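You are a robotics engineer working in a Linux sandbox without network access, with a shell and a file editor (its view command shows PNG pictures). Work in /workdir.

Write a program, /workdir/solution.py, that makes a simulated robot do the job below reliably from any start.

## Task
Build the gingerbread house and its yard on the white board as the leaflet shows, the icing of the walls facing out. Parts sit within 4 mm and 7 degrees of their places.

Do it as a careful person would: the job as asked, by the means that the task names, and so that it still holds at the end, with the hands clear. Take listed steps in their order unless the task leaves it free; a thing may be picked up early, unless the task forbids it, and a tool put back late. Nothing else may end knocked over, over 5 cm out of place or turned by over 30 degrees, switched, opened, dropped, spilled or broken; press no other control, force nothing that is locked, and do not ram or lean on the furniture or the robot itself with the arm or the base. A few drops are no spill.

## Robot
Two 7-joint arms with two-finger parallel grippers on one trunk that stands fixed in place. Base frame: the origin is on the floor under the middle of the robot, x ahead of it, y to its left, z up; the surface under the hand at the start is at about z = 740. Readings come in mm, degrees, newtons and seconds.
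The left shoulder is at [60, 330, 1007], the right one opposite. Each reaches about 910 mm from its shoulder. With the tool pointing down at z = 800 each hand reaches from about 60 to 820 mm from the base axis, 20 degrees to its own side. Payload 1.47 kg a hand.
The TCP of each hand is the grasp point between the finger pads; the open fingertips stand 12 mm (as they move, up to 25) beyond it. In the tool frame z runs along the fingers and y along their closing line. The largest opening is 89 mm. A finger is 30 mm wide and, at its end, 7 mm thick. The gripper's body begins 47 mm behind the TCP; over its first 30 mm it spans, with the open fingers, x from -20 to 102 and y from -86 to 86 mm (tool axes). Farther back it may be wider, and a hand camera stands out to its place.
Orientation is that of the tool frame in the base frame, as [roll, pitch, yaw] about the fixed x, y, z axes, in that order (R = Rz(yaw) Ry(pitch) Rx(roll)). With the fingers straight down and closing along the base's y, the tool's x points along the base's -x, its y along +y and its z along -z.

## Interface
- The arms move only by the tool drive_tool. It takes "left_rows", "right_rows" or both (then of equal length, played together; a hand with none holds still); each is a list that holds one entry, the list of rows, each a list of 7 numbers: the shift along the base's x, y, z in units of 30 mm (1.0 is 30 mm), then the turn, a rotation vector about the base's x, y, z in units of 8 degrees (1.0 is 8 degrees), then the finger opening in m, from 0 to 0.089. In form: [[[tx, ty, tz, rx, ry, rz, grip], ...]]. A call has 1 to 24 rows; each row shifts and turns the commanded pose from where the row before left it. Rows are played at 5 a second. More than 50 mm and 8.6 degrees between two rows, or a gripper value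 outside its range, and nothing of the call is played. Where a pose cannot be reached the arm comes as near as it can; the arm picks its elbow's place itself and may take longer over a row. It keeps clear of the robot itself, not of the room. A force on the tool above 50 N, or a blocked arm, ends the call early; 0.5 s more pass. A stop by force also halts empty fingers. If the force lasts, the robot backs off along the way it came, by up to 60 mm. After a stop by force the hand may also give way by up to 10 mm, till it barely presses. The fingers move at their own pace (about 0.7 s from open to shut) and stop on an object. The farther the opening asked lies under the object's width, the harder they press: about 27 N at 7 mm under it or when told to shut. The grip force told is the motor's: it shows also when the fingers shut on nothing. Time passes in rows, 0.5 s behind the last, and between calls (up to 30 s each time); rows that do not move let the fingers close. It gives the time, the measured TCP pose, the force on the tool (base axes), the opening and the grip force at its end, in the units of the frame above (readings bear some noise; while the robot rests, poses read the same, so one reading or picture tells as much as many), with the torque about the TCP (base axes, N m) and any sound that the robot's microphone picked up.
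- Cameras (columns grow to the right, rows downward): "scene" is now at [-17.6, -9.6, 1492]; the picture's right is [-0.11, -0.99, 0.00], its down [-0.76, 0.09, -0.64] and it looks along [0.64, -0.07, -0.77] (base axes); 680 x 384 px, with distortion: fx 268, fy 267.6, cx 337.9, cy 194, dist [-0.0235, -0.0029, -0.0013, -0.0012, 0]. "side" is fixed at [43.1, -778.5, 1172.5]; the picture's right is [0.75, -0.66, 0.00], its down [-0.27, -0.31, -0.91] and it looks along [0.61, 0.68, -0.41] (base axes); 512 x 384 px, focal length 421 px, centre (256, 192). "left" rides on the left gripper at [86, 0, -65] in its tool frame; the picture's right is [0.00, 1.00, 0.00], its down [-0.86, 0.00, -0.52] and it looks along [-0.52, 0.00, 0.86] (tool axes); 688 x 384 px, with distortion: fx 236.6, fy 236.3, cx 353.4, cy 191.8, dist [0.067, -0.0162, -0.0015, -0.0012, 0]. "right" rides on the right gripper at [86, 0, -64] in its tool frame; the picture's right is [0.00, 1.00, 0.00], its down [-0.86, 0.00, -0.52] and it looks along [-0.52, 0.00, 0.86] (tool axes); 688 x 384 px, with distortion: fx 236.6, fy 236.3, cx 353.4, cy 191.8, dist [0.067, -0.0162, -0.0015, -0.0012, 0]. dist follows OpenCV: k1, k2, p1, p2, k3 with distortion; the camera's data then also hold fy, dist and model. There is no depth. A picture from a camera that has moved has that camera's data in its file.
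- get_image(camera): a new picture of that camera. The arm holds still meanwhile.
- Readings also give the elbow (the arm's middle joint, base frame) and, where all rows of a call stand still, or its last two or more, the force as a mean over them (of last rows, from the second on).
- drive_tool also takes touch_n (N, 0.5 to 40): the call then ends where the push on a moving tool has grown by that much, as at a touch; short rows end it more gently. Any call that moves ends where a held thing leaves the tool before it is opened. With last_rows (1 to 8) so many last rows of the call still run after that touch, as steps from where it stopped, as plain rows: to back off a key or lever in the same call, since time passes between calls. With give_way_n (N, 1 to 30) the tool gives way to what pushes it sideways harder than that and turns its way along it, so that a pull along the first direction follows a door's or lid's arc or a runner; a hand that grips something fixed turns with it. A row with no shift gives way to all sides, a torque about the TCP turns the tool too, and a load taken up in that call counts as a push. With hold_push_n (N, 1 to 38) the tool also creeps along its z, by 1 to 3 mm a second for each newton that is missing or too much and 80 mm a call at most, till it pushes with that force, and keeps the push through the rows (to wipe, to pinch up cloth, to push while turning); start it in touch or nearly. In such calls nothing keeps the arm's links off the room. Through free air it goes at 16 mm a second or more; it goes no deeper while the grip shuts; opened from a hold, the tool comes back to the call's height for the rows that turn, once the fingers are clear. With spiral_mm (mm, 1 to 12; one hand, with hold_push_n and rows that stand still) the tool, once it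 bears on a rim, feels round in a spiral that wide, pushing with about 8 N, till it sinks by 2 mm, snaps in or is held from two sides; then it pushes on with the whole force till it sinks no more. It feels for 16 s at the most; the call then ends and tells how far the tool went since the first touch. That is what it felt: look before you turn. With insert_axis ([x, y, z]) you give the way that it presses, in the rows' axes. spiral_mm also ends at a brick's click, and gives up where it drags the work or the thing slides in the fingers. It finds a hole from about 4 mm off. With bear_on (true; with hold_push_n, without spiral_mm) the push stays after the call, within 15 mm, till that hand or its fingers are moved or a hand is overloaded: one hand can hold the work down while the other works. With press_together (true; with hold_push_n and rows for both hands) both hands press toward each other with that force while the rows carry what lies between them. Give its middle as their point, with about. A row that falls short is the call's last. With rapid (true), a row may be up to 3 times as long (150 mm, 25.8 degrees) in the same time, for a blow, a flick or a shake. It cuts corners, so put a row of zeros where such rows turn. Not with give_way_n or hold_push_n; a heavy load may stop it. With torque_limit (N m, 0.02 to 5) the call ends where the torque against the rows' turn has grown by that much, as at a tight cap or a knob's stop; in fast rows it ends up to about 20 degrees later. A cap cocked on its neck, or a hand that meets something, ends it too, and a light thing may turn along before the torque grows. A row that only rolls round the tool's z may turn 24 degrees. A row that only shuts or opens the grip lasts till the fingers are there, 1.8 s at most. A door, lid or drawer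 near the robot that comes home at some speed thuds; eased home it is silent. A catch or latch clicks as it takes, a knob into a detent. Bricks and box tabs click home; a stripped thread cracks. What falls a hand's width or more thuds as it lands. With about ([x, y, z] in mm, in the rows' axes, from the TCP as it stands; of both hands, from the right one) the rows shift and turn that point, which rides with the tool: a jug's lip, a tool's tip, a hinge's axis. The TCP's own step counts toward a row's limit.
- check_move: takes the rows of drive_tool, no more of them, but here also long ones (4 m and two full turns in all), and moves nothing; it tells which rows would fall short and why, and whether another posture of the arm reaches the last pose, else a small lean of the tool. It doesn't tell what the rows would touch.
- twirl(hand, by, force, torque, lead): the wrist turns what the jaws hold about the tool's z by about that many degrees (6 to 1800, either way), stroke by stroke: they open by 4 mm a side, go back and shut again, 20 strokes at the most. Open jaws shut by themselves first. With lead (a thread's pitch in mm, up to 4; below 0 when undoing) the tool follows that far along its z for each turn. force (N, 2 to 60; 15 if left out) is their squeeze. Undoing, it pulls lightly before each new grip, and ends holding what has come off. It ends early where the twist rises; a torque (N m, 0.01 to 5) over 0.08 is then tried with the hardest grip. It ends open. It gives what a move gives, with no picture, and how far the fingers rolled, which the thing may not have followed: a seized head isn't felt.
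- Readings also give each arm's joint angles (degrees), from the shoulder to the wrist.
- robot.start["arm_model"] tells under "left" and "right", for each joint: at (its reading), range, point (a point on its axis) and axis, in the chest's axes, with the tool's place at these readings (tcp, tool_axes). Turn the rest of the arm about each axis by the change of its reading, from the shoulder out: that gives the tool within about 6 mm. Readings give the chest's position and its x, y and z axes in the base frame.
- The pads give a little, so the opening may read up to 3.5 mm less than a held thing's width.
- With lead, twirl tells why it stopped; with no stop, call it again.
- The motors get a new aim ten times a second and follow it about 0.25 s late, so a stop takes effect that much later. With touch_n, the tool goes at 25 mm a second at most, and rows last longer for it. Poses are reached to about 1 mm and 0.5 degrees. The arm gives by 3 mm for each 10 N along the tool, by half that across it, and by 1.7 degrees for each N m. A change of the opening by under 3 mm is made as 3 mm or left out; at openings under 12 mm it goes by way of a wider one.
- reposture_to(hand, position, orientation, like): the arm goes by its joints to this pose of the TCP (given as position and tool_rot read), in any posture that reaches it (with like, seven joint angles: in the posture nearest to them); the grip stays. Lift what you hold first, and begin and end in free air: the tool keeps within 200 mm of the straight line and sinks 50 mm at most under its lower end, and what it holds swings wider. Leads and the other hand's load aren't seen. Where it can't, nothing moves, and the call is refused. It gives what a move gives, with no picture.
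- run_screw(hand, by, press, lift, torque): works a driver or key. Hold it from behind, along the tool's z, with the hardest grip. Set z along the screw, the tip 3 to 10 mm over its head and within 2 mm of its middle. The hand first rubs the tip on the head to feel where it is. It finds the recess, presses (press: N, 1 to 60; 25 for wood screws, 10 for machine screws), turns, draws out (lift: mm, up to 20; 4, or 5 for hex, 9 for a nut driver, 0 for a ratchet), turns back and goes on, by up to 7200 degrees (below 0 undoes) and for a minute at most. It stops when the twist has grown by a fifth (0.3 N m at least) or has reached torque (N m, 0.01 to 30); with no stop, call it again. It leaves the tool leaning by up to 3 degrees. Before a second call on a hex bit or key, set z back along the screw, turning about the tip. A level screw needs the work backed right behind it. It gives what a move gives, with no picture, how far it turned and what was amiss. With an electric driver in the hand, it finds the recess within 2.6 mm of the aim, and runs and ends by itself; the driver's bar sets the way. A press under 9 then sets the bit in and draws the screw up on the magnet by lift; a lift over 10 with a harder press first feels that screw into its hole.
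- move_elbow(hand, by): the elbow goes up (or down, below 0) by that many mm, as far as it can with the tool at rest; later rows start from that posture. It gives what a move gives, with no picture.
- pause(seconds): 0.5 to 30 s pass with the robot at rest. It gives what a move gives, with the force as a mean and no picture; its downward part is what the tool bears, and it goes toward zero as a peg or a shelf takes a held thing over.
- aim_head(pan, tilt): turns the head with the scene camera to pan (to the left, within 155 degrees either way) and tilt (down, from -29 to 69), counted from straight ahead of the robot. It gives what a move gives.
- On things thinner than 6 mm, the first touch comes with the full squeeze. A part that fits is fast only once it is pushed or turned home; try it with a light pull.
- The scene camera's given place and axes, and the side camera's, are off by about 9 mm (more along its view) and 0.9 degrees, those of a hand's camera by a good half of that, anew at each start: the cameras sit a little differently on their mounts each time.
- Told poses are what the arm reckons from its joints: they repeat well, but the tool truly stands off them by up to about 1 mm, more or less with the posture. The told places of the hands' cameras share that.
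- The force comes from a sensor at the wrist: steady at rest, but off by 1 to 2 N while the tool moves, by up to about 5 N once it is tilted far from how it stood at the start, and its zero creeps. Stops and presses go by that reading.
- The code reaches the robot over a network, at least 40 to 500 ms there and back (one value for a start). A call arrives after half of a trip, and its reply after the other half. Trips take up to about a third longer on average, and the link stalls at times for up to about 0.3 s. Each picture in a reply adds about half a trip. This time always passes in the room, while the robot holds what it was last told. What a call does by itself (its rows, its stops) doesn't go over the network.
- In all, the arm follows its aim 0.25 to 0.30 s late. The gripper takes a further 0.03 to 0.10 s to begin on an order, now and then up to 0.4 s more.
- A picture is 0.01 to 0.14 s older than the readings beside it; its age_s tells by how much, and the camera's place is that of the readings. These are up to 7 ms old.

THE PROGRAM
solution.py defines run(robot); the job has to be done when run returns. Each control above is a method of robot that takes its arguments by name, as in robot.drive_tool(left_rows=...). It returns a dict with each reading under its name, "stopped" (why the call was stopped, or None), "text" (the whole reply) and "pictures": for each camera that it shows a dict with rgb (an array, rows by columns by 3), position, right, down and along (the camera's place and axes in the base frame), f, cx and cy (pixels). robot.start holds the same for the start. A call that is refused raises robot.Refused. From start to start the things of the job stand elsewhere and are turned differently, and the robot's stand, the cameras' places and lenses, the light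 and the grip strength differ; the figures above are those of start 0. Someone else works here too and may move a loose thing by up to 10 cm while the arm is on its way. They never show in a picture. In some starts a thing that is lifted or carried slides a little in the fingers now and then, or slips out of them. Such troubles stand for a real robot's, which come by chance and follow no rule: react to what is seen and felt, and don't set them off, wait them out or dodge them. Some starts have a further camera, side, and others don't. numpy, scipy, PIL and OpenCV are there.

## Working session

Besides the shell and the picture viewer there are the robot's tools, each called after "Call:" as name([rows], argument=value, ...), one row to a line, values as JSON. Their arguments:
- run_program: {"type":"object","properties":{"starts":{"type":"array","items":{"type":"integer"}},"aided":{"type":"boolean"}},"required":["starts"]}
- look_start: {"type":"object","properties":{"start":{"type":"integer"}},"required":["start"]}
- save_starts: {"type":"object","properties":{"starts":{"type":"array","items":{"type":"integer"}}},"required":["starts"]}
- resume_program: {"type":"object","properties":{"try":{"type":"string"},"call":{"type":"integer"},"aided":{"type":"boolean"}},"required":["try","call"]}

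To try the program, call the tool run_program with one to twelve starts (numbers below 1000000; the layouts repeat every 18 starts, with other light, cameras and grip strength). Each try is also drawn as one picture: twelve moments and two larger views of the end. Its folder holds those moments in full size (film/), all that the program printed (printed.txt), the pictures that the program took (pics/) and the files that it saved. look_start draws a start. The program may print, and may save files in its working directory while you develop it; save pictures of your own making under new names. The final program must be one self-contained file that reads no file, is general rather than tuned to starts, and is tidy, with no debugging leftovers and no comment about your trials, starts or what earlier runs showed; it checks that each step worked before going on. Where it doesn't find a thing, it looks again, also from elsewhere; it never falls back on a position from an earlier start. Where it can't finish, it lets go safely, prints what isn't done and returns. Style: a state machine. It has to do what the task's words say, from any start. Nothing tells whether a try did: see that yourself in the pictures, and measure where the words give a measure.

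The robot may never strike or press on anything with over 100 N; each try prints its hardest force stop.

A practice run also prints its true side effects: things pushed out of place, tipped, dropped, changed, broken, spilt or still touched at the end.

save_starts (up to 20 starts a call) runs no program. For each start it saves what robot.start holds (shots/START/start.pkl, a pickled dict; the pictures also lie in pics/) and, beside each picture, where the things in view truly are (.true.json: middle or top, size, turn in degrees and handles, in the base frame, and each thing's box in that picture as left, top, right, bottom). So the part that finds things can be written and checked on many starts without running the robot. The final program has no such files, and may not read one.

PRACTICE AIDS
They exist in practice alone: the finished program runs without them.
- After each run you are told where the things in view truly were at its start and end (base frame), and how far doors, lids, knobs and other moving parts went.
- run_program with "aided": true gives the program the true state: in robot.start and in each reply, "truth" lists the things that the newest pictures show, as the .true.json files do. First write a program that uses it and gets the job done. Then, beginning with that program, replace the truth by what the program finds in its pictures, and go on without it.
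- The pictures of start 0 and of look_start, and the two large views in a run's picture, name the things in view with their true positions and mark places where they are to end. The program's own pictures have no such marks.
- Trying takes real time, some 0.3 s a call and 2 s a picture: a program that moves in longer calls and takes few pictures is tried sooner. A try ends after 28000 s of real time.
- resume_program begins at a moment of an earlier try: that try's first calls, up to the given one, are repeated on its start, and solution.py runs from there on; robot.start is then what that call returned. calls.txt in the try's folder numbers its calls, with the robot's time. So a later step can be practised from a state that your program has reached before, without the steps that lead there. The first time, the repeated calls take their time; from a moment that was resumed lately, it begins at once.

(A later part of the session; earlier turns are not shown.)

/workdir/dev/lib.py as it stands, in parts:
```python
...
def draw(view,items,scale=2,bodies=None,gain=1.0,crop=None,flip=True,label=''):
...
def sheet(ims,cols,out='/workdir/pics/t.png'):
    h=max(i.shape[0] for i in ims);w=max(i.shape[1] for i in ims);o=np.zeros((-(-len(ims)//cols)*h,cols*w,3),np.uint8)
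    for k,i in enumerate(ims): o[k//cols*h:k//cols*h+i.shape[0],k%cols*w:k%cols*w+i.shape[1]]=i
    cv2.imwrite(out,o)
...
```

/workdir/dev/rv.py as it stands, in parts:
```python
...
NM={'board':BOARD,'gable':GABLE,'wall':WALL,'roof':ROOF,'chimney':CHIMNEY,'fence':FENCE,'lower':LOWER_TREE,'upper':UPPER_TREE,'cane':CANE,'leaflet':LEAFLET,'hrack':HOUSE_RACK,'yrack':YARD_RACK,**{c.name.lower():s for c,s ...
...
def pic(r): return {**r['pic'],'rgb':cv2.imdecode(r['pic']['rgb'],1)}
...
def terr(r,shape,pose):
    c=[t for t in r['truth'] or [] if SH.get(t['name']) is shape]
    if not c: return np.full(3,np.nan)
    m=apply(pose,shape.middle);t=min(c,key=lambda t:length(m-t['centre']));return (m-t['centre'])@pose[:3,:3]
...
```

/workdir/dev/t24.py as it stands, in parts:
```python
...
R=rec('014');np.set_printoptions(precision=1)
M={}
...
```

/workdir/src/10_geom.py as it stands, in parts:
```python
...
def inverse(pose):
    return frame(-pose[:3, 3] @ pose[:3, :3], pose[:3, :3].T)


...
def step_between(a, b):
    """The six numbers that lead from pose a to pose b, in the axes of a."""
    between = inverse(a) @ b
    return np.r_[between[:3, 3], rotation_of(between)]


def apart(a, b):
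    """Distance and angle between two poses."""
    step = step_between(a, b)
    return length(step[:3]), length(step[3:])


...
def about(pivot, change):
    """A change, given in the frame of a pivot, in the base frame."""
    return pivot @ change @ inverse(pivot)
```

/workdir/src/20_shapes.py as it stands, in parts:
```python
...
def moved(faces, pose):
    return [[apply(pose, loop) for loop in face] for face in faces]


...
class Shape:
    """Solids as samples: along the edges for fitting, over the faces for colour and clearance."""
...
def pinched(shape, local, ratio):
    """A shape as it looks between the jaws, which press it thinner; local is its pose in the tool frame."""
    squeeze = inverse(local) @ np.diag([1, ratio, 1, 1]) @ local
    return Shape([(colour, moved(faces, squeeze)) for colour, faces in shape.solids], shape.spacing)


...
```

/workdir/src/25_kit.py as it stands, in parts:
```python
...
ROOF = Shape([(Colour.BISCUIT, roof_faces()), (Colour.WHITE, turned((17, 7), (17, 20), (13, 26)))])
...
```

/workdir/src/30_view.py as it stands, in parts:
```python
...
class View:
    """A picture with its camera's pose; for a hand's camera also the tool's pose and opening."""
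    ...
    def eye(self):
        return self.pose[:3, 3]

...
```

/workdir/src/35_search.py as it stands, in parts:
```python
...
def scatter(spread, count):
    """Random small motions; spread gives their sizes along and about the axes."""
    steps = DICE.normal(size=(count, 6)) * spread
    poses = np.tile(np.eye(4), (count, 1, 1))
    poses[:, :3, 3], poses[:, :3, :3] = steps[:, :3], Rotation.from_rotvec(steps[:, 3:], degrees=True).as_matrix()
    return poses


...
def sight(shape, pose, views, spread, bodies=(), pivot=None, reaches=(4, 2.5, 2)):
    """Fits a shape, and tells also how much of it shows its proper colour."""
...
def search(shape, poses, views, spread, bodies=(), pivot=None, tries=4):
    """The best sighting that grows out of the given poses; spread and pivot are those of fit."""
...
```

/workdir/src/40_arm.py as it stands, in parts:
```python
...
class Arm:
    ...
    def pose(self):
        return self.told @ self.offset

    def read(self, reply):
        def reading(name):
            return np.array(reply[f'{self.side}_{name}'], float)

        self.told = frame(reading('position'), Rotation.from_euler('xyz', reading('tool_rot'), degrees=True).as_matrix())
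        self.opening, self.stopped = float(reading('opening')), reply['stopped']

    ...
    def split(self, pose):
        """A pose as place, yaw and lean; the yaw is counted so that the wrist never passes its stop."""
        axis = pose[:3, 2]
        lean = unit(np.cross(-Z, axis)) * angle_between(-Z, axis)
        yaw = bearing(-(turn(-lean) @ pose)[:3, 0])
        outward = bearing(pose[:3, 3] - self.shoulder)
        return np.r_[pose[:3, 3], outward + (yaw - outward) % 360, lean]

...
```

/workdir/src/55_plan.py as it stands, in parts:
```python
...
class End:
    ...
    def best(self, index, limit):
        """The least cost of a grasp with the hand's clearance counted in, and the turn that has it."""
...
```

```bash
cd /workdir/dev; cat >> t24.py <<'E'
print()
ims=[]
for i,g in ((90,90),(92,90),(117,117),(54,54),(68,68),(40,40)):
    r=R[g];nm=[n for n,p in r['fits'] if n in NM and n!='board'][0]
    P=min([p for n,p in r['bodies'] if n==nm],key=lambda p:apart(p,r['tool'])[0]);loc=inverse(r['tool'])@P
    r=R[i];told=r['tool']@inverse(off);tool=told@M['left'][1]
    v=View(pic(r),told@M['left'][0],r['white'],tool,r['opening']);best=None
    for k in (.8,.84,.86,.88,.9,.92,.96,1):
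        sh=pinched(NM[nm],loc,k);f=sight(sh,tool@loc,[v],(2,1,2,.3,2,.3),[],tool,(8,6,4,2.5,2));print(i,nm,r['opening'],k,round(f.support,2),step_between(tool,f.pose@inverse(loc)),terr(r,NM[nm],f.pose))
        if best is None or f.support>best[0]: best=(f.support,sh,f.pose)
    if nm=='roof' and i!=92: ims.append(draw(v,[best[1:]],2.5,gain=1.2,crop=(760,760)))
sheet(ims,2)
E
python t24.py | tail -48
```

```text
90 roof 15.5 0.8 0.6 [-3.   0.   3.1 -0.1 -1.2 -0. ] [ 1.5 -0.2 -2.4]
90 roof 15.5 0.84 0.63 [ 1.2 -0.5 -4.3 -0.3 -0.1 -0. ] [-3.  -0.6  4.8]
90 roof 15.5 0.86 0.61 [-0.2 -0.2 -2.1 -0.1  1.1  0. ] [-2.1 -0.4  2.4]
90 roof 15.5 0.88 0.7 [-1.4  0.1 -0.1  0.   0.4  0. ] [-0.6 -0.1  0.6]
90 roof 15.5 0.9 0.77 [-2.5  0.3  1.9  0.1 -0.4  0.1] [ 0.8  0.1 -1.3]
90 roof 15.5 0.92 0.77 [-3.5  0.4  3.8  0.  -1.3  0. ] [ 2.   0.2 -3.2]
90 roof 15.5 0.96 0.71 [-6.2  0.6  7.9  0.  -0.7  0. ] [ 4.4  0.4 -7.4]
90 roof 15.5 1 0.54 [-3.4  0.4  3.8 -0.1 -1.7 -0. ] [ 2.   0.2 -3.1]
92 roof 15.5 0.8 0.58 [-3.5  0.3  3.7 -0.2 -1.4 -0. ] [ 0.8  0.7 -4.1]
92 roof 15.5 0.84 0.59 [ 0.9 -0.7 -4.  -0.4  0.1 -0. ] [-4.  -0.2  3.5]
92 roof 15.5 0.86 0.59 [-0.2 -0.6 -1.9 -0.5  0.7  0.1] [-3.1 -0.1  1.2]
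92 roof 15.5 0.88 0.68 [-1.6 -0.2  0.2 -0.3  0.4  0. ] [-1.6  0.1 -0.8]
92 roof 15.5 0.9 0.74 [-2.8  0.   2.2 -0.2 -0.3  0. ] [-0.2  0.3 -2.7]
92 roof 15.5 0.92 0.74 [-3.8  0.2  4.1 -0.1 -1.1  0. ] [ 1.1  0.5 -4.5]
92 roof 15.5 0.96 0.69 [-5.3  0.5  7.4 -0.1 -3.3  0. ] [ 2.9  0.8 -7.6]
92 roof 15.5 1 0.53 [-3.8  0.9  4.3 -0.1 -1.6  0. ] [ 1.2  1.3 -4.6]
117 roof 15.5 0.8 0.48 [ 0.3  0.1  4.4 -0.2  0.2  0.6] [ 1.5  2.4 -4.3]
117 roof 15.5 0.84 0.61 [ 1.4  2.1  2.  -0.4  2.2 -1. ] [-0.9  1.7 -1.9]
117 roof 15.5 0.86 0.58 [ 1.2  1.6  0.7  0.2  3.  -0.8] [-0.4  1.3 -0.5]
117 roof 15.5 0.88 0.6 [-0.2  1.7  2.1  0.2  2.5 -0.3] [ 0.2  2.7 -1.9]
117 roof 15.5 0.9 0.64 [-0.6  1.7  3.5  0.5  1.6 -0. ] [ 0.5  3.3 -3.3]
117 roof 15.5 0.92 0.67 [-0.6  1.3  4.5  0.6  0.7  0.5] [ 0.9  3.4 -4.3]
117 roof 15.5 0.96 0.7 [-1.8  0.7  7.  -0.1 -0.5  1.2] [ 1.8  4.7 -6.9]
117 roof 15.5 1 0.42 [ 0.2  0.9  6.3 -0.  -7.7 -0.5] [ 1.7  4.6 -6.6]
54 wall 6.5 0.8 0.86 [-0.  -0.1 -1.8  0.3 -0.8  0.4] [-1.7 -0.3  1.2]
54 wall 6.5 0.84 0.87 [-0.5 -0.1 -1.   0.2 -0.6  0.3] [-1.2 -0.2  0.5]
54 wall 6.5 0.86 0.88 [-0.8 -0.1 -0.6  0.2 -0.5  0.3] [-1.  -0.2  0.1]
54 wall 6.5 0.88 0.88 [-1.2 -0.  -0.   0.2 -0.3  0.2] [-0.6 -0.1 -0.5]
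54 wall 6.5 0.9 0.88 [-1.6  0.   0.5  0.1 -0.2  0.2] [-0.3 -0.1 -1. ]
54 wall 6.5 0.92 0.88 [-1.9  0.   0.9  0.1 -0.   0.1] [-0.1 -0.  -1.5]
54 wall 6.5 0.96 0.88 [-2.6  0.1  1.9  0.   0.3  0. ] [ 0.5  0.1 -2.4]
54 wall 6.5 1 0.76 [ 3.2 -1.4 -4.2  0.4  0.1  0.3] [-5.2 -1.6  3.6]
68 wall 5.9 0.8 0.92 [ 0.5  0.1 -0.1  0.3 -0.5  0.3] [ 0.1  0.3 -0.1]
68 wall 5.9 0.84 0.92 [-0.2  0.1  0.9  0.2 -0.2  0.2] [-0.5  0.2 -1.1]
68 wall 5.9 0.86 0.91 [-0.1  0.1  0.7  0.1 -0.4  0.2] [-0.5  0.2 -0.9]
68 wall 5.9 0.88 0.9 [-1.1  0.3  2.2  0.2  0.2  0.1] [-1.3  0.1 -2.5]
68 wall 5.9 0.9 0.9 [-1.2  0.2  2.3  0.1  0.2  0.1] [-1.4  0.1 -2.6]
68 wall 5.9 0.92 0.88 [-1.3  0.2  2.4  0.1  0.2  0. ] [-1.5  0.1 -2.7]
68 wall 5.9 0.96 0.87 [-2.2  0.3  3.8  0.1  0.6 -0.1] [-2.3 -0.  -4. ]
68 wall 5.9 1 0.8 [-0.9 -0.2  2.8  0.9  0.9  0.1] [-0.9  0.7 -3. ]
40 gable 5.6 0.8 0.73 [ 1.1 -0.4  0.1  0.3 -0.   0.4] [-0.4  0.9 -0.5]
40 gable 5.6 0.84 0.77 [ 1.1 -0.5  0.2  0.3 -0.1  0.3] [-0.5  0.9 -0.6]
40 gable 5.6 0.86 0.77 [ 1.  -0.4  0.3  0.2 -0.1  0.2] [-0.6  0.9 -0.7]
40 gable 5.6 0.88 0.77 [ 0.9 -0.4  0.3  0.2 -0.1  0.2] [-0.7  0.9 -0.7]
40 gable 5.6 0.9 0.76 [ 0.8 -0.4  0.5  0.2 -0.   0.1] [-0.8  0.8 -0.9]
40 gable 5.6 0.92 0.75 [ 0.7 -0.4  0.6  0.1 -0.   0.1] [-0.9  0.9 -0.9]
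40 gable 5.6 0.96 0.79 [ 1.2 -0.8  0.  -0.2 -0.3 -0. ] [-0.5  1.1 -0.4]
40 gable 5.6 1 0.79 [ 1.  -0.8  0.2 -0.3 -0.2 -0.1] [-0.7  1.  -0.5]
```

View /workdir/pics/t.png

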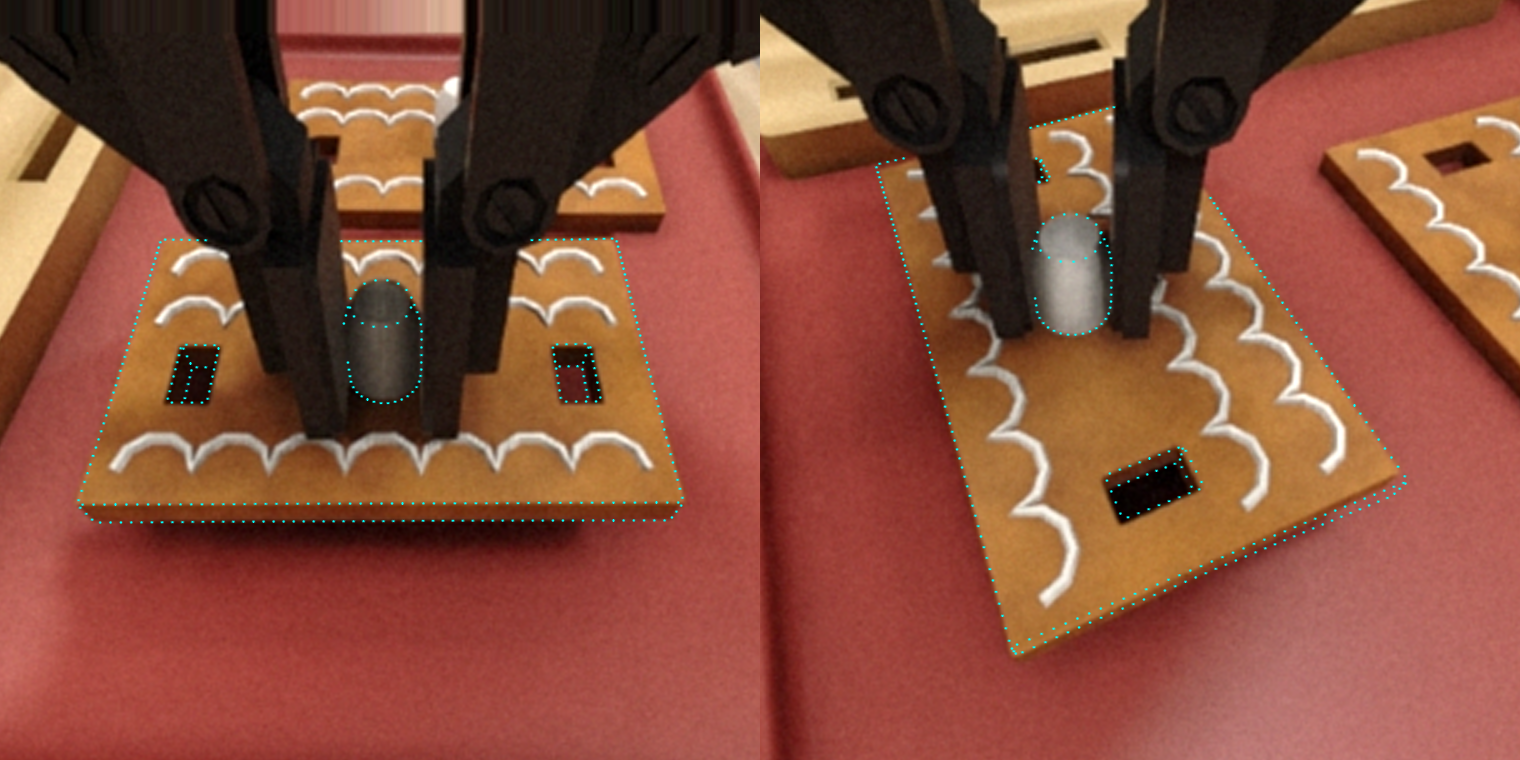

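```bash
cd /workdir/dev; python - <<'E'
exec(open('t24.py').read().split("for i in (40")[0])
for i in (117,120,90):
    r=R[i];P=[p for n,p in r['fits'] if n=='roof'][-1];told=r['tool']@inverse(off);tool=told@M['left'][1]
    v=View(pic(r),told@M['left'][0],r['white'],tool,r['opening'])
    for sc in ((.88,1,1),(.92,1,1),(1,.88,1),(.92,.96,1),(1,1,1),(1,.9,1),(1.03,.9,1),(.97,.88,1)):
        sh=Shape([(c,moved(f,np.diag([*sc,1.]))) for c,f in ROOF.solids],2)
        f=search(sh,about(tool,scatter((4,3,5,1,3,2),1500))@P,[v],(3,2,3,.5,2,1),[],tool);print(i,sc,round(f.support,2),step_between(np.eye(4),inverse(tool)@f.pose)[:3],terr(r,ROOF,f.pose))
E
tail -32 ../runs/014_start2/log.txt | cut -c1-150
```

```text
left told [-6.3  0.4 -0.2 -0.1 -0.2  0.2] [2.7 2.  3.  2.1 1.3 1.7] [0.1 2.  0.2] -1.03
left tool [-5.5  1.2  0.1 -0.2 -0.2  0.2] [1.9 1.8 2.7 2.9 1.5 1.7] [0.7 0.7 0.2] 0.01
right told [ 1.6 -1.8 -1.2 -0.1 -0.  -0.1] [1.3 1.2 1.1 1.4 1. ] [ 1.4  0.2 -0. ] 0.29
right tool [ 0.9 -1.8 -1.6 -0.1 -0.  -0.1] [2.1 1.3 1.  0.7 2.5] [1.4 0.4 0.1] 0.35
117 (0.88, 1, 1) 0.56 [ 0.7  3.2 39.1] [-1.1  4.3 -6.1]
117 (0.92, 1, 1) 0.58 [-0.9  2.5 41.1] [-0.   5.2 -8.1]
117 (1, 0.88, 1) 0.43 [ 5.2  0.5 46.2] [ -0.    0.3 -13.2]
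117 (0.92, 0.96, 1) 0.67 [ 2.7  0.7 36.3] [ 0.2  1.6 -3.1]
117 (1, 1, 1) 0.61 [-3.4  0.8 43.9] [  1.6   6.5 -11. ]
117 (1, 0.9, 1) 0.57 [ 3.3 -1.6 44.3] [  2.    0.1 -11.3]
117 (1.03, 0.9, 1) 0.57 [ 3.5  1.6 40.9] [-0.7 -1.2 -7.8]
117 (0.97, 0.88, 1) 0.49 [ 4.5 -0.6 45.7] [  2.1   0.1 -12.9]
120 (0.88, 1, 1) 0.59 [ 4.1  1.5 34.1] [-1.9  0.7 -0.7]
120 (0.92, 1, 1) 0.64 [ 1.4  1.3 37.5] [-1.   2.9 -4. ]
120 (1, 0.88, 1) 0.52 [ 2.2 -0.9 41.2] [ 2.8  0.8 -8.2]
120 (0.92, 0.96, 1) 0.64 [ 3.2  0.7 36.1] [-0.7  0.6 -2.8]
120 (1, 1, 1) 0.49 [-2.   1.9 42.9] [ 0.   5.5 -9.8]
120 (1, 0.9, 1) 0.55 [ 3.6 -1.5 43.4] [  1.9  -0.3 -10.3]
120 (1.03, 0.9, 1) 0.51 [ 7.2  5.  35.7] [-6.1 -2.1 -2.2]
120 (0.97, 0.88, 1) 0.53 [ 7.5 -2.1 40.8] [ 0.8 -4.2 -7.6]
90 (0.88, 1, 1) 0.67 [-7.9  0.5 45.1] [  3.   -0.1 -11.7]
90 (0.92, 1, 1) 0.58 [-1.5  8.2 31. ] [-3.6  7.9  2.8]
90 (1, 0.88, 1) 0.7 [-4.   0.  32.8] [-0.6 -0.2  0.5]
90 (0.92, 0.96, 1) 0.66 [-7.   0.9 40.3] [ 1.5  1.  -6.8]
90 (1, 1, 1) 0.73 [-11.9   1.   45. ] [  6.9   0.8 -11.7]
90 (1, 0.9, 1) 0.76 [-5.5  0.4 34.7] [ 0.8  0.2 -1.3]
90 (1.03, 0.9, 1) 0.7 [-6.   0.4 34.8] [ 1.6  0.2 -1.5]
90 (0.97, 0.88, 1) 0.75 [-3.5  0.  32.7] [-1.3 -0.2  0.8]
    search roof v[124, 125, 126, 127, 128, 129, 130, 131] s0.39 c0.47 n418 [643.5  11.8 750.4] err[ 54.9   9.8 -81.5] tilt 1/36
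    search roof v[124, 125, 126, 127, 128, 129, 130, 131] s0.37 c0.64 n1126 [639.   44.5 790.3] err[-30.5  10.  -31.4] tilt 52/36
    sight roof v[124, 125, 126, 127, 128, 129, 130, 131] s0.45 c0.48 n319 [ 0.2  0.1  0.3 -0.3  0.  -0.5] err[-12.1 -52.8 -82.1] tilt 0/36
    sight roof v[126, 127, 128, 129, 130, 131, 132, 133] s0.42 c0.69 n1014 [ 2.  -0.6 -1.3  0.2 -1.1 -1.1] err[ 0.4  0.3 -6.9] tilt 34/36
    search roof v[126, 127, 128, 129, 130, 131, 132, 133] s0.49 c0.43 n531 [643.    6.4 751.3] err[ 58.1   9.9 -81.5] tilt 0/36
    search roof v[126, 127, 128, 129, 130, 131, 132, 133] s0.48 c0.47 n591 [642.9   6.4 751.2] err[ 57.8  10.2 -81.8] tilt 0/36
    search roof v[126, 127, 128, 129, 130, 131, 132, 133] s0.36 c0.53 n507 [641.2  -7.3 760.8] err[-92.9   3.7 -31.1] tilt 28/36
    sight roof v[126, 127, 128, 129, 130, 131, 132, 133] s0.41 c0.66 n1070 [-1.2 -0.1  0.1 -0.3  0.4  1. ] err[-1.5 -0.2 -6.8] tilt 34/36
    search roof v[128, 129, 130, 131, 132, 133, 134, 135] s0.35 c0.19 n446 [558.1 324.8 744.2] err[  1.9 -56.4  -0.6] tilt 0/0
    search roof v[128, 129, 130, 131, 132, 133, 134, 135] s0.42 c0.28 n539 [558.1 324.9 744.3] err[  2.  -56.4  -0.5] tilt 0/0
    search roof v[128, 129, 130, 131, 132, 133, 134, 135] s0.34 c0.47 n382 [478.2 357.7 804.3] err[-16.8  47.7  29.5] tilt 78/0
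    sight roof v[128, 129, 130, 131, 132, 133, 134, 135] s0.44 c0.24 n711 [-0.3  0.3 -0.2 -0.3  0.3  0.3] err[-2.  56.8 -0.4] tilt 0/0
    search roof v[130, 131, 132, 133, 134, 135, 136, 137] s0.48 c0.50 n1135 [528.1 334.1 746. ] err[  1.8 -24.9   1. ] tilt 1/0
    search roof v[130, 131, 132, 133, 134, 135, 136, 137] s0.48 c0.50 n1135 [527.9 334.2 746.1] err[  1.8 -24.6   0.9] tilt 1/0
    search roof v[130, 131, 132, 133, 134, 135, 136, 137] s0.39 c0.50 n453 [625.7 107.1 800.2] err[  4.2  -0.8 -54.2] tilt 48/36
    sight roof v[130, 131, 132, 133, 134, 135, 136, 137] s0.48 c0.48 n1125 [ 0.5 -1.8 -1.4  0.3  0.1  0. ] err[-1.4 23.  -0.5] tilt 1/0
    search roof v[132, 133, 134, 135, 136, 137, 138, 139] s0.73 c0.01 n155 [ 649.  -351.7  745.8] err[  23.  -411.3  -80.8] tilt 2/36
    search roof v[132, 133, 134, 135, 136, 137, 138, 139] s0.67 c0.00 n174 [ 648.7 -350.8  747.3] err[  26.2 -408.5  -86.6] tilt 0/36
    search roof v[132, 133, 134, 135, 136, 137, 138, 139] s0.50 c0.05 n429 [ 654.9 -307.9  780.8] err[ -92.   292.8 -195.6] tilt 29/36
    sight roof v[132, 133, 134, 135, 136, 137, 138, 139] s0.70 c0.05 n165 [-0.2  0.8 -2.4  0.4 -0.1 -0.2] err[-24.6 411.2 -86.2] tilt 2/36
    search roof v[134, 135, 136, 137, 138, 139, 140, 141] s0.28 c0.09 n317 [ 685.6 -169.1  751.9] err[-30.5 231.  -81.3] tilt 0/36
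    search roof v[134, 135, 136, 137, 138, 139, 140, 141] s0.18 c0.13 n469 [ 735.4 -144.4  757.8] err[-216.5  -40.   -81.6] tilt 2/36
    search roof v[134, 135, 136, 137, 138, 139, 140, 141] s0.63 c0.63 n87 [620.7 -25.  789.4] err[-88.8 -18.7  43.7] tilt 72/36
    sight roof v[134, 135, 136, 137, 138, 139, 140, 141] s0.66 c0.66 n92 [ 0.1  1.9  0.1 -0.9  0.4  0.1] err[88.7 20.  44.8] tilt 71/36
      reg left roof None [611.  -29.7 798.9] [-0.81, 0.5, 0.32]
    sight roof v[142, 143, 144] s0.25 c0.65 n773 [ 1.3 -1.1  0.3  0.7 -0.3  0.3] err[ 0.1 -0.2 -5.3] tilt 35/36
    search roof v[142, 143, 144] s0.14 c0.91 n121 [643.7   9.3 747.4] err[ 55.3   6.9 -85.7] tilt 0/36
    search roof v[142, 143, 144] s0.43 c0.31 n321 [641.5  89.6 756.9] err[ 38.2 -12.7 -75.5] tilt 1/36
    search roof v[142, 143, 144] s0.40 c0.71 n495 [600.4  66.2 805.4] err[-18.2  37.6 -11.9] tilt 47/36
    sight roof v[142, 143, 144] s0.39 c0.70 n525 [-0.   0.1  1.1 -0.9 -0.1  0.1] err[ 18.1 -37.1 -11.4] tilt 47/36
997s #470 FINISH 
END 1007s calls 472 pics 145 cpu 275
```

View /workdir/runs/014_start2/film.png

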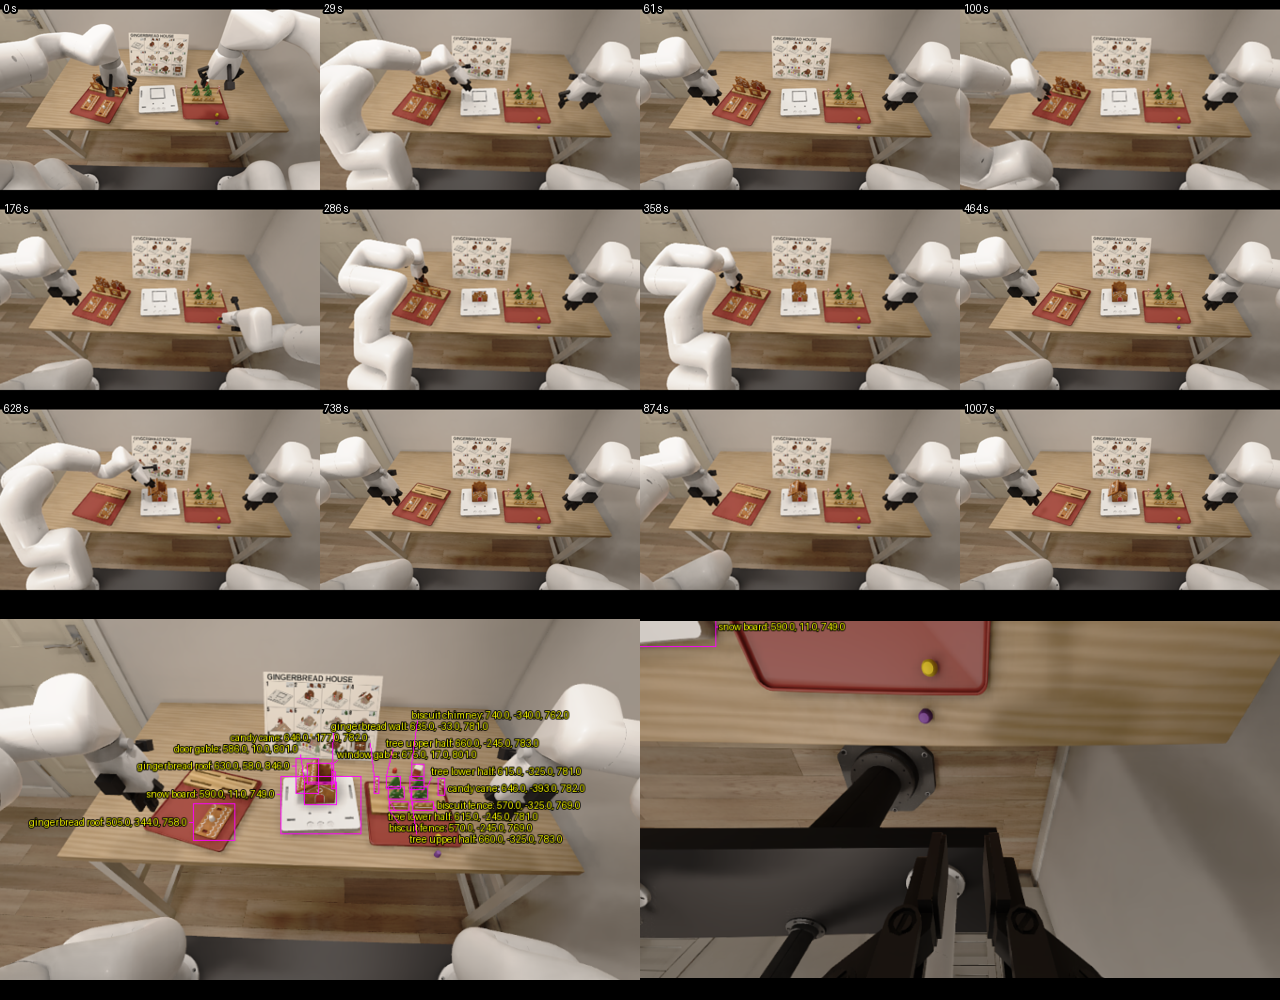

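```bash
cd /workdir && ls -la . src dev runs && wc -l src/* && cat build.sh && cat src/00* src/10_geom* src/20_shapes* 2>/dev/null
```

```text
.:
total 144
drwxr-xr-x 10 agent agent  4096 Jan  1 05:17 .
drwxr-xr-x 22 root  root   4096 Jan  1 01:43 ..
drwxr-xr-x  2 agent agent  4096 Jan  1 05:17 __pycache__
-rwxr-xr-x  1 agent agent   513 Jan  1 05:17 build.sh
drwxr-xr-x  2 agent agent  4096 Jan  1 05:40 dev
drwxr-xr-x  2 agent agent  4096 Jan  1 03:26 pics
drwxr-xr-x 31 agent agent  4096 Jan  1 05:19 runs
drwxr-xr-x 20 agent agent  4096 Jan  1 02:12 shots
-rw-r--r--  1 agent agent 98457 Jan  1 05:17 solution.py
drwxr-xr-x  2 agent agent  4096 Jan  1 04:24 src
drwxr-xr-x  2 agent agent  4096 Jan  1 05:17 src_v1
drwxr-xr-x  3 agent agent  4096 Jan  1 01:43 start0

dev:
total 212
drwxr-xr-x  2 agent agent  4096 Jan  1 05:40 .
drwxr-xr-x 10 agent agent  4096 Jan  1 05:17 ..
-rw-r--r--  1 agent agent  2116 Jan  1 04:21 a.txt
-rw-r--r--  1 agent agent  2134 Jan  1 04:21 b.txt
-rw-r--r--  1 agent agent  3207 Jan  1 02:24 base.py
-rw-r--r--  1 agent agent  1509 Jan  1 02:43 base2.py
-rw-r--r--  1 agent agent  7779 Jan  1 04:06 cal.pkl
-rw-r--r--  1 agent agent  4081 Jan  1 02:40 cal0.py
-rw-r--r--  1 agent agent  2960 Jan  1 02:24 ex1.py
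-rw-r--r--  1 agent agent  1291 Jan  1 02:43 ex2.py
-rw-r--r--  1 agent agent  2222 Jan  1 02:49 ex3.py
-rw-r--r--  1 agent agent  1668 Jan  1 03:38 ex4.py
-rw-r--r--  1 agent agent  2246 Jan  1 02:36 geo.py
-rw-r--r--  1 agent agent  7949 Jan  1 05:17 hooks.py
-rw-r--r--  1 agent agent   981 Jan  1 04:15 lay.py
-rw-r--r--  1 agent agent  1757 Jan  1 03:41 lib.py
-rw-r--r--  1 agent agent   240 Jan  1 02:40 m8.npy
-rw-r--r--  1 agent agent   761 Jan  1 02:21 mont.py
-rw-r--r--  1 agent agent  1276 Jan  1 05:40 rv.py
-rw-r--r--  1 agent agent  1239 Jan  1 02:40 t1.py
-rw-r--r--  1 agent agent  1001 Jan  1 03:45 t10.py
-rw-r--r--  1 agent agent  1268 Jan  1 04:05 t11.py
-rw-r--r--  1 agent agent   328 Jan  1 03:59 t12.py
-rw-r--r--  1 agent agent   981 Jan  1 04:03 t13.py
-rw-r--r--  1 agent agent  1336 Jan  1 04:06 t14.py
-rw-r--r--  1 agent agent  1496 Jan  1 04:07 t15.py
-rw-r--r--  1 agent agent   937 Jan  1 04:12 t16.py
-rw-r--r--  1 agent agent  1585 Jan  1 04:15 t17.py
-rw-r--r--  1 agent agent  1020 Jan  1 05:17 t18.py
-rw-r--r--  1 agent agent   519 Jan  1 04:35 t19.py
-rw-r--r--  1 agent agent   587 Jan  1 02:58 t2.py
-rw-r--r--  1 agent agent   809 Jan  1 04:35 t20.py
-rw-r--r--  1 agent agent   970 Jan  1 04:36 t21.py
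-rw-r--r--  1 agent agent   504 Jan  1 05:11 t22.py
-rw-r--r--  1 agent agent   482 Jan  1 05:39 t23.py
-rw-r--r--  1 agent agent  2186 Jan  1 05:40 t24.py
-rw-r--r--  1 agent agent  1276 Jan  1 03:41 t3.py
-rw-r--r--  1 agent agent   724 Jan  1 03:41 t4.py
-rw-r--r--  1 agent agent  2551 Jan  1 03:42 t5.py
-rw-r--r--  1 agent agent   731 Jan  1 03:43 t6.py
-rw-r--r--  1 agent agent   980 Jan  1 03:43 t7.py
-rw-r--r--  1 agent agent   335 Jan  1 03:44 t8.py
-rw-r--r--  1 agent agent  1760 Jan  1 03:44 t9.py
-rw-r--r--  1 agent agent 29390 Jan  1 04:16 worlds.pkl

runs:
total 124
drwxr-xr-x 31 agent agent 4096 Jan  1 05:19 .
drwxr-xr-x 10 agent agent 4096 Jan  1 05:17 ..
drwxr-xr-x  3 agent agent 4096 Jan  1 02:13 002_start1
drwxr-xr-x  4 agent agent 4096 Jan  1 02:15 003_start2
drwxr-xr-x  4 agent agent 4096 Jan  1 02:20 004_start9
drwxr-xr-x  4 agent agent 4096 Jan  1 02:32 005_start8
drwxr-xr-x  4 agent agent 4096 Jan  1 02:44 006_start3
drwxr-xr-x  4 agent agent 4096 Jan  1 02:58 007_start19
drwxr-xr-x  4 agent agent 4096 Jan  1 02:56 007_start20
drwxr-xr-x  4 agent agent 4096 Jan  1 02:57 007_start23
drwxr-xr-x  4 agent agent 4096 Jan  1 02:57 007_start24
drwxr-xr-x  4 agent agent 4096 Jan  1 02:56 007_start25
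drwxr-xr-x  4 agent agent 4096 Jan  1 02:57 007_start26
drwxr-xr-x  4 agent agent 4096 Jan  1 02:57 007_start28
drwxr-xr-x  4 agent agent 4096 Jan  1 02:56 007_start29
drwxr-xr-x  4 agent agent 4096 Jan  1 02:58 007_start30
drwxr-xr-x  4 agent agent 4096 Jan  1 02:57 007_start34
drwxr-xr-x  4 agent agent 4096 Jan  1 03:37 009_start51
drwxr-xr-x  4 agent agent 4096 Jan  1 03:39 010_start36
drwxr-xr-x  4 agent agent 4096 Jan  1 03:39 010_start37
drwxr-xr-x  4 agent agent 4096 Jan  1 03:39 010_start39
drwxr-xr-x  4 agent agent 4096 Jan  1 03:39 010_start42
drwxr-xr-x  4 agent agent 4096 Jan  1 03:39 010_start43
drwxr-xr-x  4 agent agent 4096 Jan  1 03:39 010_start45
drwxr-xr-x  4 agent agent 4096 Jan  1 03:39 010_start46
drwxr-xr-x  4 agent agent 4096 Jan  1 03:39 010_start48
drwxr-xr-x  4 agent agent 4096 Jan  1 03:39 010_start49
drwxr-xr-x  4 agent agent 4096 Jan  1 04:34 011_start2
drwxr-xr-x  4 agent agent 4096 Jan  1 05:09 012_start2
drwxr-xr-x  4 agent agent 4096 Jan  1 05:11 013_start2
drwxr-xr-x  4 agent agent 4096 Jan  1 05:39 014_start2

src:
total 116
drwxr-xr-x  2 agent agent  4096 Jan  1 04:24 .
drwxr-xr-x 10 agent agent  4096 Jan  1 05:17 ..
-rw-r--r--  1 agent agent  2323 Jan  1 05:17 10_geom.py
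-rw-r--r--  1 agent agent  6410 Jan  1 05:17 20_shapes.py
-rw-r--r--  1 agent agent  6346 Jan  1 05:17 25_kit.py
-rw-r--r--  1 agent agent  2750 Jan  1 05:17 27_hand.py
-rw-r--r--  1 agent agent  8050 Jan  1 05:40 30_view.py
-rw-r--r--  1 agent agent  4342 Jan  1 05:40 33_fit.py
-rw-r--r--  1 agent agent  6241 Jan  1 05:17 35_search.py
-rw-r--r--  1 agent agent  7721 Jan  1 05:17 40_arm.py
-rw-r--r--  1 agent agent  8896 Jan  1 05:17 45_table.py
-rw-r--r--  1 agent agent  3987 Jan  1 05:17 50_grasps.py
-rw-r--r--  1 agent agent  6549 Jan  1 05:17 55_plan.py
-rw-r--r--  1 agent agent  7687 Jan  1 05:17 60_eyes.py
-rw-r--r--  1 agent agent 19166 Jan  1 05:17 70_job.py
   99 src/10_geom.py
  146 src/20_shapes.py
  110 src/25_kit.py
   60 src/27_hand.py
  151 src/30_view.py
   77 src/33_fit.py
  114 src/35_search.py
  157 src/40_arm.py
  184 src/45_table.py
   72 src/50_grasps.py
  123 src/55_plan.py
  142 src/60_eyes.py
  393 src/70_job.py
 1828 total
#!/bin/bash
# build.sh [final] | build.sh RUN CALL [trick.py]
cd /workdir; cat src/*.py > solution.py
if [ "$1" != final ]; then cat dev/hooks.py >> solution.py
 if [ -n "$2" ]; then python - "$1" "$2" >> solution.py <<'P'
import pickle,sys,glob
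S=pickle.load(open(glob.glob(f'runs/{sys.argv[1]}*/snaps.pkl')[0],'rb'));c=int(sys.argv[2]);s=S[c];s['calls']=c
print(f'_RESUME = pickle.loads({pickle.dumps(s)!r})')
P
 fi
 [ -n "$3" ] && cat $3 >> solution.py
fi
python -m py_compile solution.py && wc -l solution.py
import collections
import copy
import enum
import functools
import itertools

import cv2
import numpy as np
from scipy.ndimage import gaussian_filter1d
from scipy.optimize import least_squares
from scipy.spatial import cKDTree
from scipy.spatial.transform import Rotation

# ------------------------------------------------------------------ poses
# Millimetres, degrees and newtons throughout. A pose is a 4 x 4 matrix.

X, Y, Z = np.eye(3)


def unit(v):
    v = np.asarray(v, float)
    return v / np.maximum(np.linalg.norm(v, axis=-1, keepdims=True), 1e-9)


def length(v):
    return float(np.linalg.norm(v))


def frame(place=(0, 0, 0), axes=None):
    pose = np.eye(4)
    pose[:3, 3] = place
    if axes is not None:
        pose[:3, :3] = axes
    return pose


def shift(*offset):
    return frame(np.hstack(offset))


def turn(rotation_vector):
    return frame(axes=cv2.Rodrigues(np.radians(np.asarray(rotation_vector, float)))[0])


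def inverse(pose):
    return frame(-pose[:3, 3] @ pose[:3, :3], pose[:3, :3].T)


def apply(pose, points):
    return np.asarray(points, float) @ pose[:3, :3].T + pose[:3, 3]


def transposed(poses):
    return np.swapaxes(poses, -1, -2)


def rotation_of(pose):
    return Rotation.from_matrix(pose[:3, :3]).as_rotvec(degrees=True)


def motion(step):
    """The pose for a shift and a rotation vector, given as six numbers."""
    return shift(step[:3]) @ turn(step[3:])


def step_between(a, b):
    """The six numbers that lead from pose a to pose b, in the axes of a."""
    between = inverse(a) @ b
    return np.r_[between[:3, 3], rotation_of(between)]


def apart(a, b):
    """Distance and angle between two poses."""
    step = step_between(a, b)
    return length(step[:3]), length(step[3:])


def angle_between(a, b):
    return float(np.degrees(np.arccos(np.clip(unit(a) @ unit(b), -1, 1))))


def bearing(v):
    return float(np.degrees(np.arctan2(v[1], v[0])))


def direction(angle):
    return np.array([np.cos(np.radians(angle)), np.sin(np.radians(angle)), 0.0])


def rested(pose, height):
    """The pose set level at a height."""
    return shift(pose[0, 3], pose[1, 3], height) @ turn(Z * bearing(pose[:3, 0]))


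def about(pivot, change):
    """A change, given in the frame of a pivot, in the base frame."""
    return pivot @ change @ inverse(pivot)


# ------------------------------------------------------------------ shapes
# A solid is a list of flat faces, a face a list of loops: its outline
# (anticlockwise as seen from outside) and its holes (clockwise).


def loop_normal(loop):
    return unit(np.cross(loop, np.roll(loop, -1, 0)).sum(0))


def bands(*rings):
    """The faces between successive rings of corners."""
    return [[np.array([low[i - 1], low[i], high[i], high[i - 1]])]
            for low, high in zip(rings, rings[1:]) for i in range(len(low))]


def loft(*rings):
    return [[rings[0][::-1]], [rings[-1]]] + bands(*rings)


def level(outline, z):
    return np.c_[np.array(outline, float), np.full(len(outline), float(z))]


def rectangle(x, y, width, depth):
    return np.array([(1, -1), (1, 1), (-1, 1), (-1, -1)]) * (width / 2, depth / 2) + (x, y)


def circle(x, y, diameter, corners=16):
    return np.array([direction(360 * i / corners)[:2] for i in range(corners)]) * diameter / 2 + (x, y)


def rounded(width, depth, radius):
    return np.array([centre + radius * direction(90 * (quarter - 1) + angle)[:2]
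                     for quarter, centre in enumerate(rectangle(0, 0, width - 2 * radius, depth - 2 * radius))
                     for angle in range(0, 91, 30)])


def box(x, y, z):
    outline = rectangle(np.mean(x), np.mean(y), np.ptp(x), np.ptp(y))
    return loft(level(outline, min(z)), level(outline, max(z)))


def plate(right_half, thickness=7.0):
    """An upright plate in the x-z plane, from the right half of its outline."""
    half = np.array(right_half, float)
    outline = np.vstack([half, (half[half[:, 0] > 0] * (-1, 1))[::-1]])
    return loft(*[np.insert(outline, 1, y, axis=1) for y in (thickness / 2, -thickness / 2)])


def moved(faces, pose):
    return [[apply(pose, loop) for loop in face] for face in faces]


def turned(*profile):
    """A round solid from pairs of diameter and height."""
    return loft(*[level(circle(0, 0, diameter), z) for diameter, z in profile])


class Shape:
    """Solids as samples: along the edges for fitting, over the faces for colour and clearance."""

    def __init__(self, solids, spacing=2.0, bevelled=False):
        self.solids, self.spacing = solids, spacing
        edges, skin, triangles = [], [], []
        for colour, faces in solids:
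            open_edges = {}
            for face in faces:
                normal = loop_normal(face[0])
                skin += [(point, normal, colour) for point in self._spread(face, normal, 2 * spacing)]
                for loop in face:
                    triangles += [(loop[0], a, b, normal) for a, b in zip(loop[1:], loop[2:])]
                    for a, b in zip(loop, np.roll(loop, -1, 0)):
                        key = tuple((a + b).round(3))
                        if key in open_edges:
                            count = max(1, round(length(b - a) / spacing))
                            edges += [(a + (b - a) * (i + 0.5) / count, unit(b - a), normal, open_edges[key])
                                      for i in range(count)]
                        open_edges[key] = normal
        self.edge, self.along, self.normal_a, self.normal_b = map(np.array, zip(*edges))
        self.skin, self.skin_normal, self.skin_colour = map(np.array, zip(*skin))
        self.triangles = np.array(triangles)
        bend = (self.normal_a * self.normal_b).sum(1)
        self.crease = bend < 0.8
        if bevelled:
            self.crease &= (bend < 0.5) | (np.maximum(self.normal_a, self.normal_b)[:, 2] < 0.99)
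        self.cloud = np.vstack([self.skin, self.edge[self.crease][::2]])
        self.low, self.high = self.triangles[:, :3].min((0, 1)), self.triangles[:, :3].max((0, 1))
        self.middle = (self.low + self.high) / 2
        self.radius = length(self.high - self.low) / 2

    @staticmethod
    def _spread(face, normal, spacing):
        across = unit(face[0][1] - face[0][0])
        axes = np.array([across, np.cross(normal, across)])
        flat = [((loop - face[0][0]) @ axes.T).astype(np.float32) for loop in face]
        lines = []
        for low, high in zip(flat[0].min(0), flat[0].max(0)):
            count = max(1, round(float(high - low) / spacing))
            lines.append(low + (high - low) * (np.arange(count) + 0.5) / count)
        return [face[0][0] + np.array(spot) @ axes for spot in itertools.product(*lines)
                if sum(cv2.pointPolygonTest(loop, spot, False) > 0 for loop in flat) == 1]

    def tree(self):
        return cKDTree(self.cloud)

    def distance(self, points):
        """About the least distance of points, in the shape's own frame, from its surface."""
        return float(self.tree.query(points, distance_upper_bound=25)[0].min(initial=25))

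    def hides(self, eye, points):
        """Which points lie behind this shape as seen from the eye, all in the shape's own frame."""
        hidden = np.zeros(len(points), bool)
        rays = points - eye
        near = np.linalg.norm(np.cross(unit(rays), self.middle - eye), axis=1) < self.radius
        if near.any():
            front = self.triangles[((eye - self.triangles[:, 0]) * self.triangles[:, 3]).sum(1) > 0]
            a, b, c = (front[:, i] - eye for i in range(3))
            normal, rays = front[:, 3], rays[near]
            winding = np.sign((np.cross(b - a, c - a) * normal).sum(1))
            inside = (rays - 0.8 * unit(rays)) @ normal.T < (a * normal).sum(1)
            for u, v in ((a, b), (b, c), (c, a)):
                inside &= rays @ (np.cross(u, v).T * winding) <= 0
            hidden[near] = inside @ winding > 0
        return hidden


def assembly(*bodies):
    return Shape([(colour, moved(faces, pose)) for shape, pose in bodies for colour, faces in shape.solids], 4.0)


def pinched(shape, local, ratio):
    """A shape as it looks between the jaws, which press it thinner; local is its pose in the tool frame."""
    squeeze = inverse(local) @ np.diag([1, ratio, 1, 1]) @ local
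    return Shape([(colour, moved(faces, squeeze)) for colour, faces in shape.solids], shape.spacing)


def grounded(shape, pose, height=0.0):
    """The pose, lifted or lowered till the shape's lowest point is at a height."""
    return shift(0, 0, height - apply(pose, shape.edge)[:, 2].min()) @ pose


class Colour(enum.IntEnum):
    BISCUIT, PALE, GREEN, WHITE, STRIPED, BRICK, RED, YELLOW, PURPLE, TRAY, OTHER = range(11)
```

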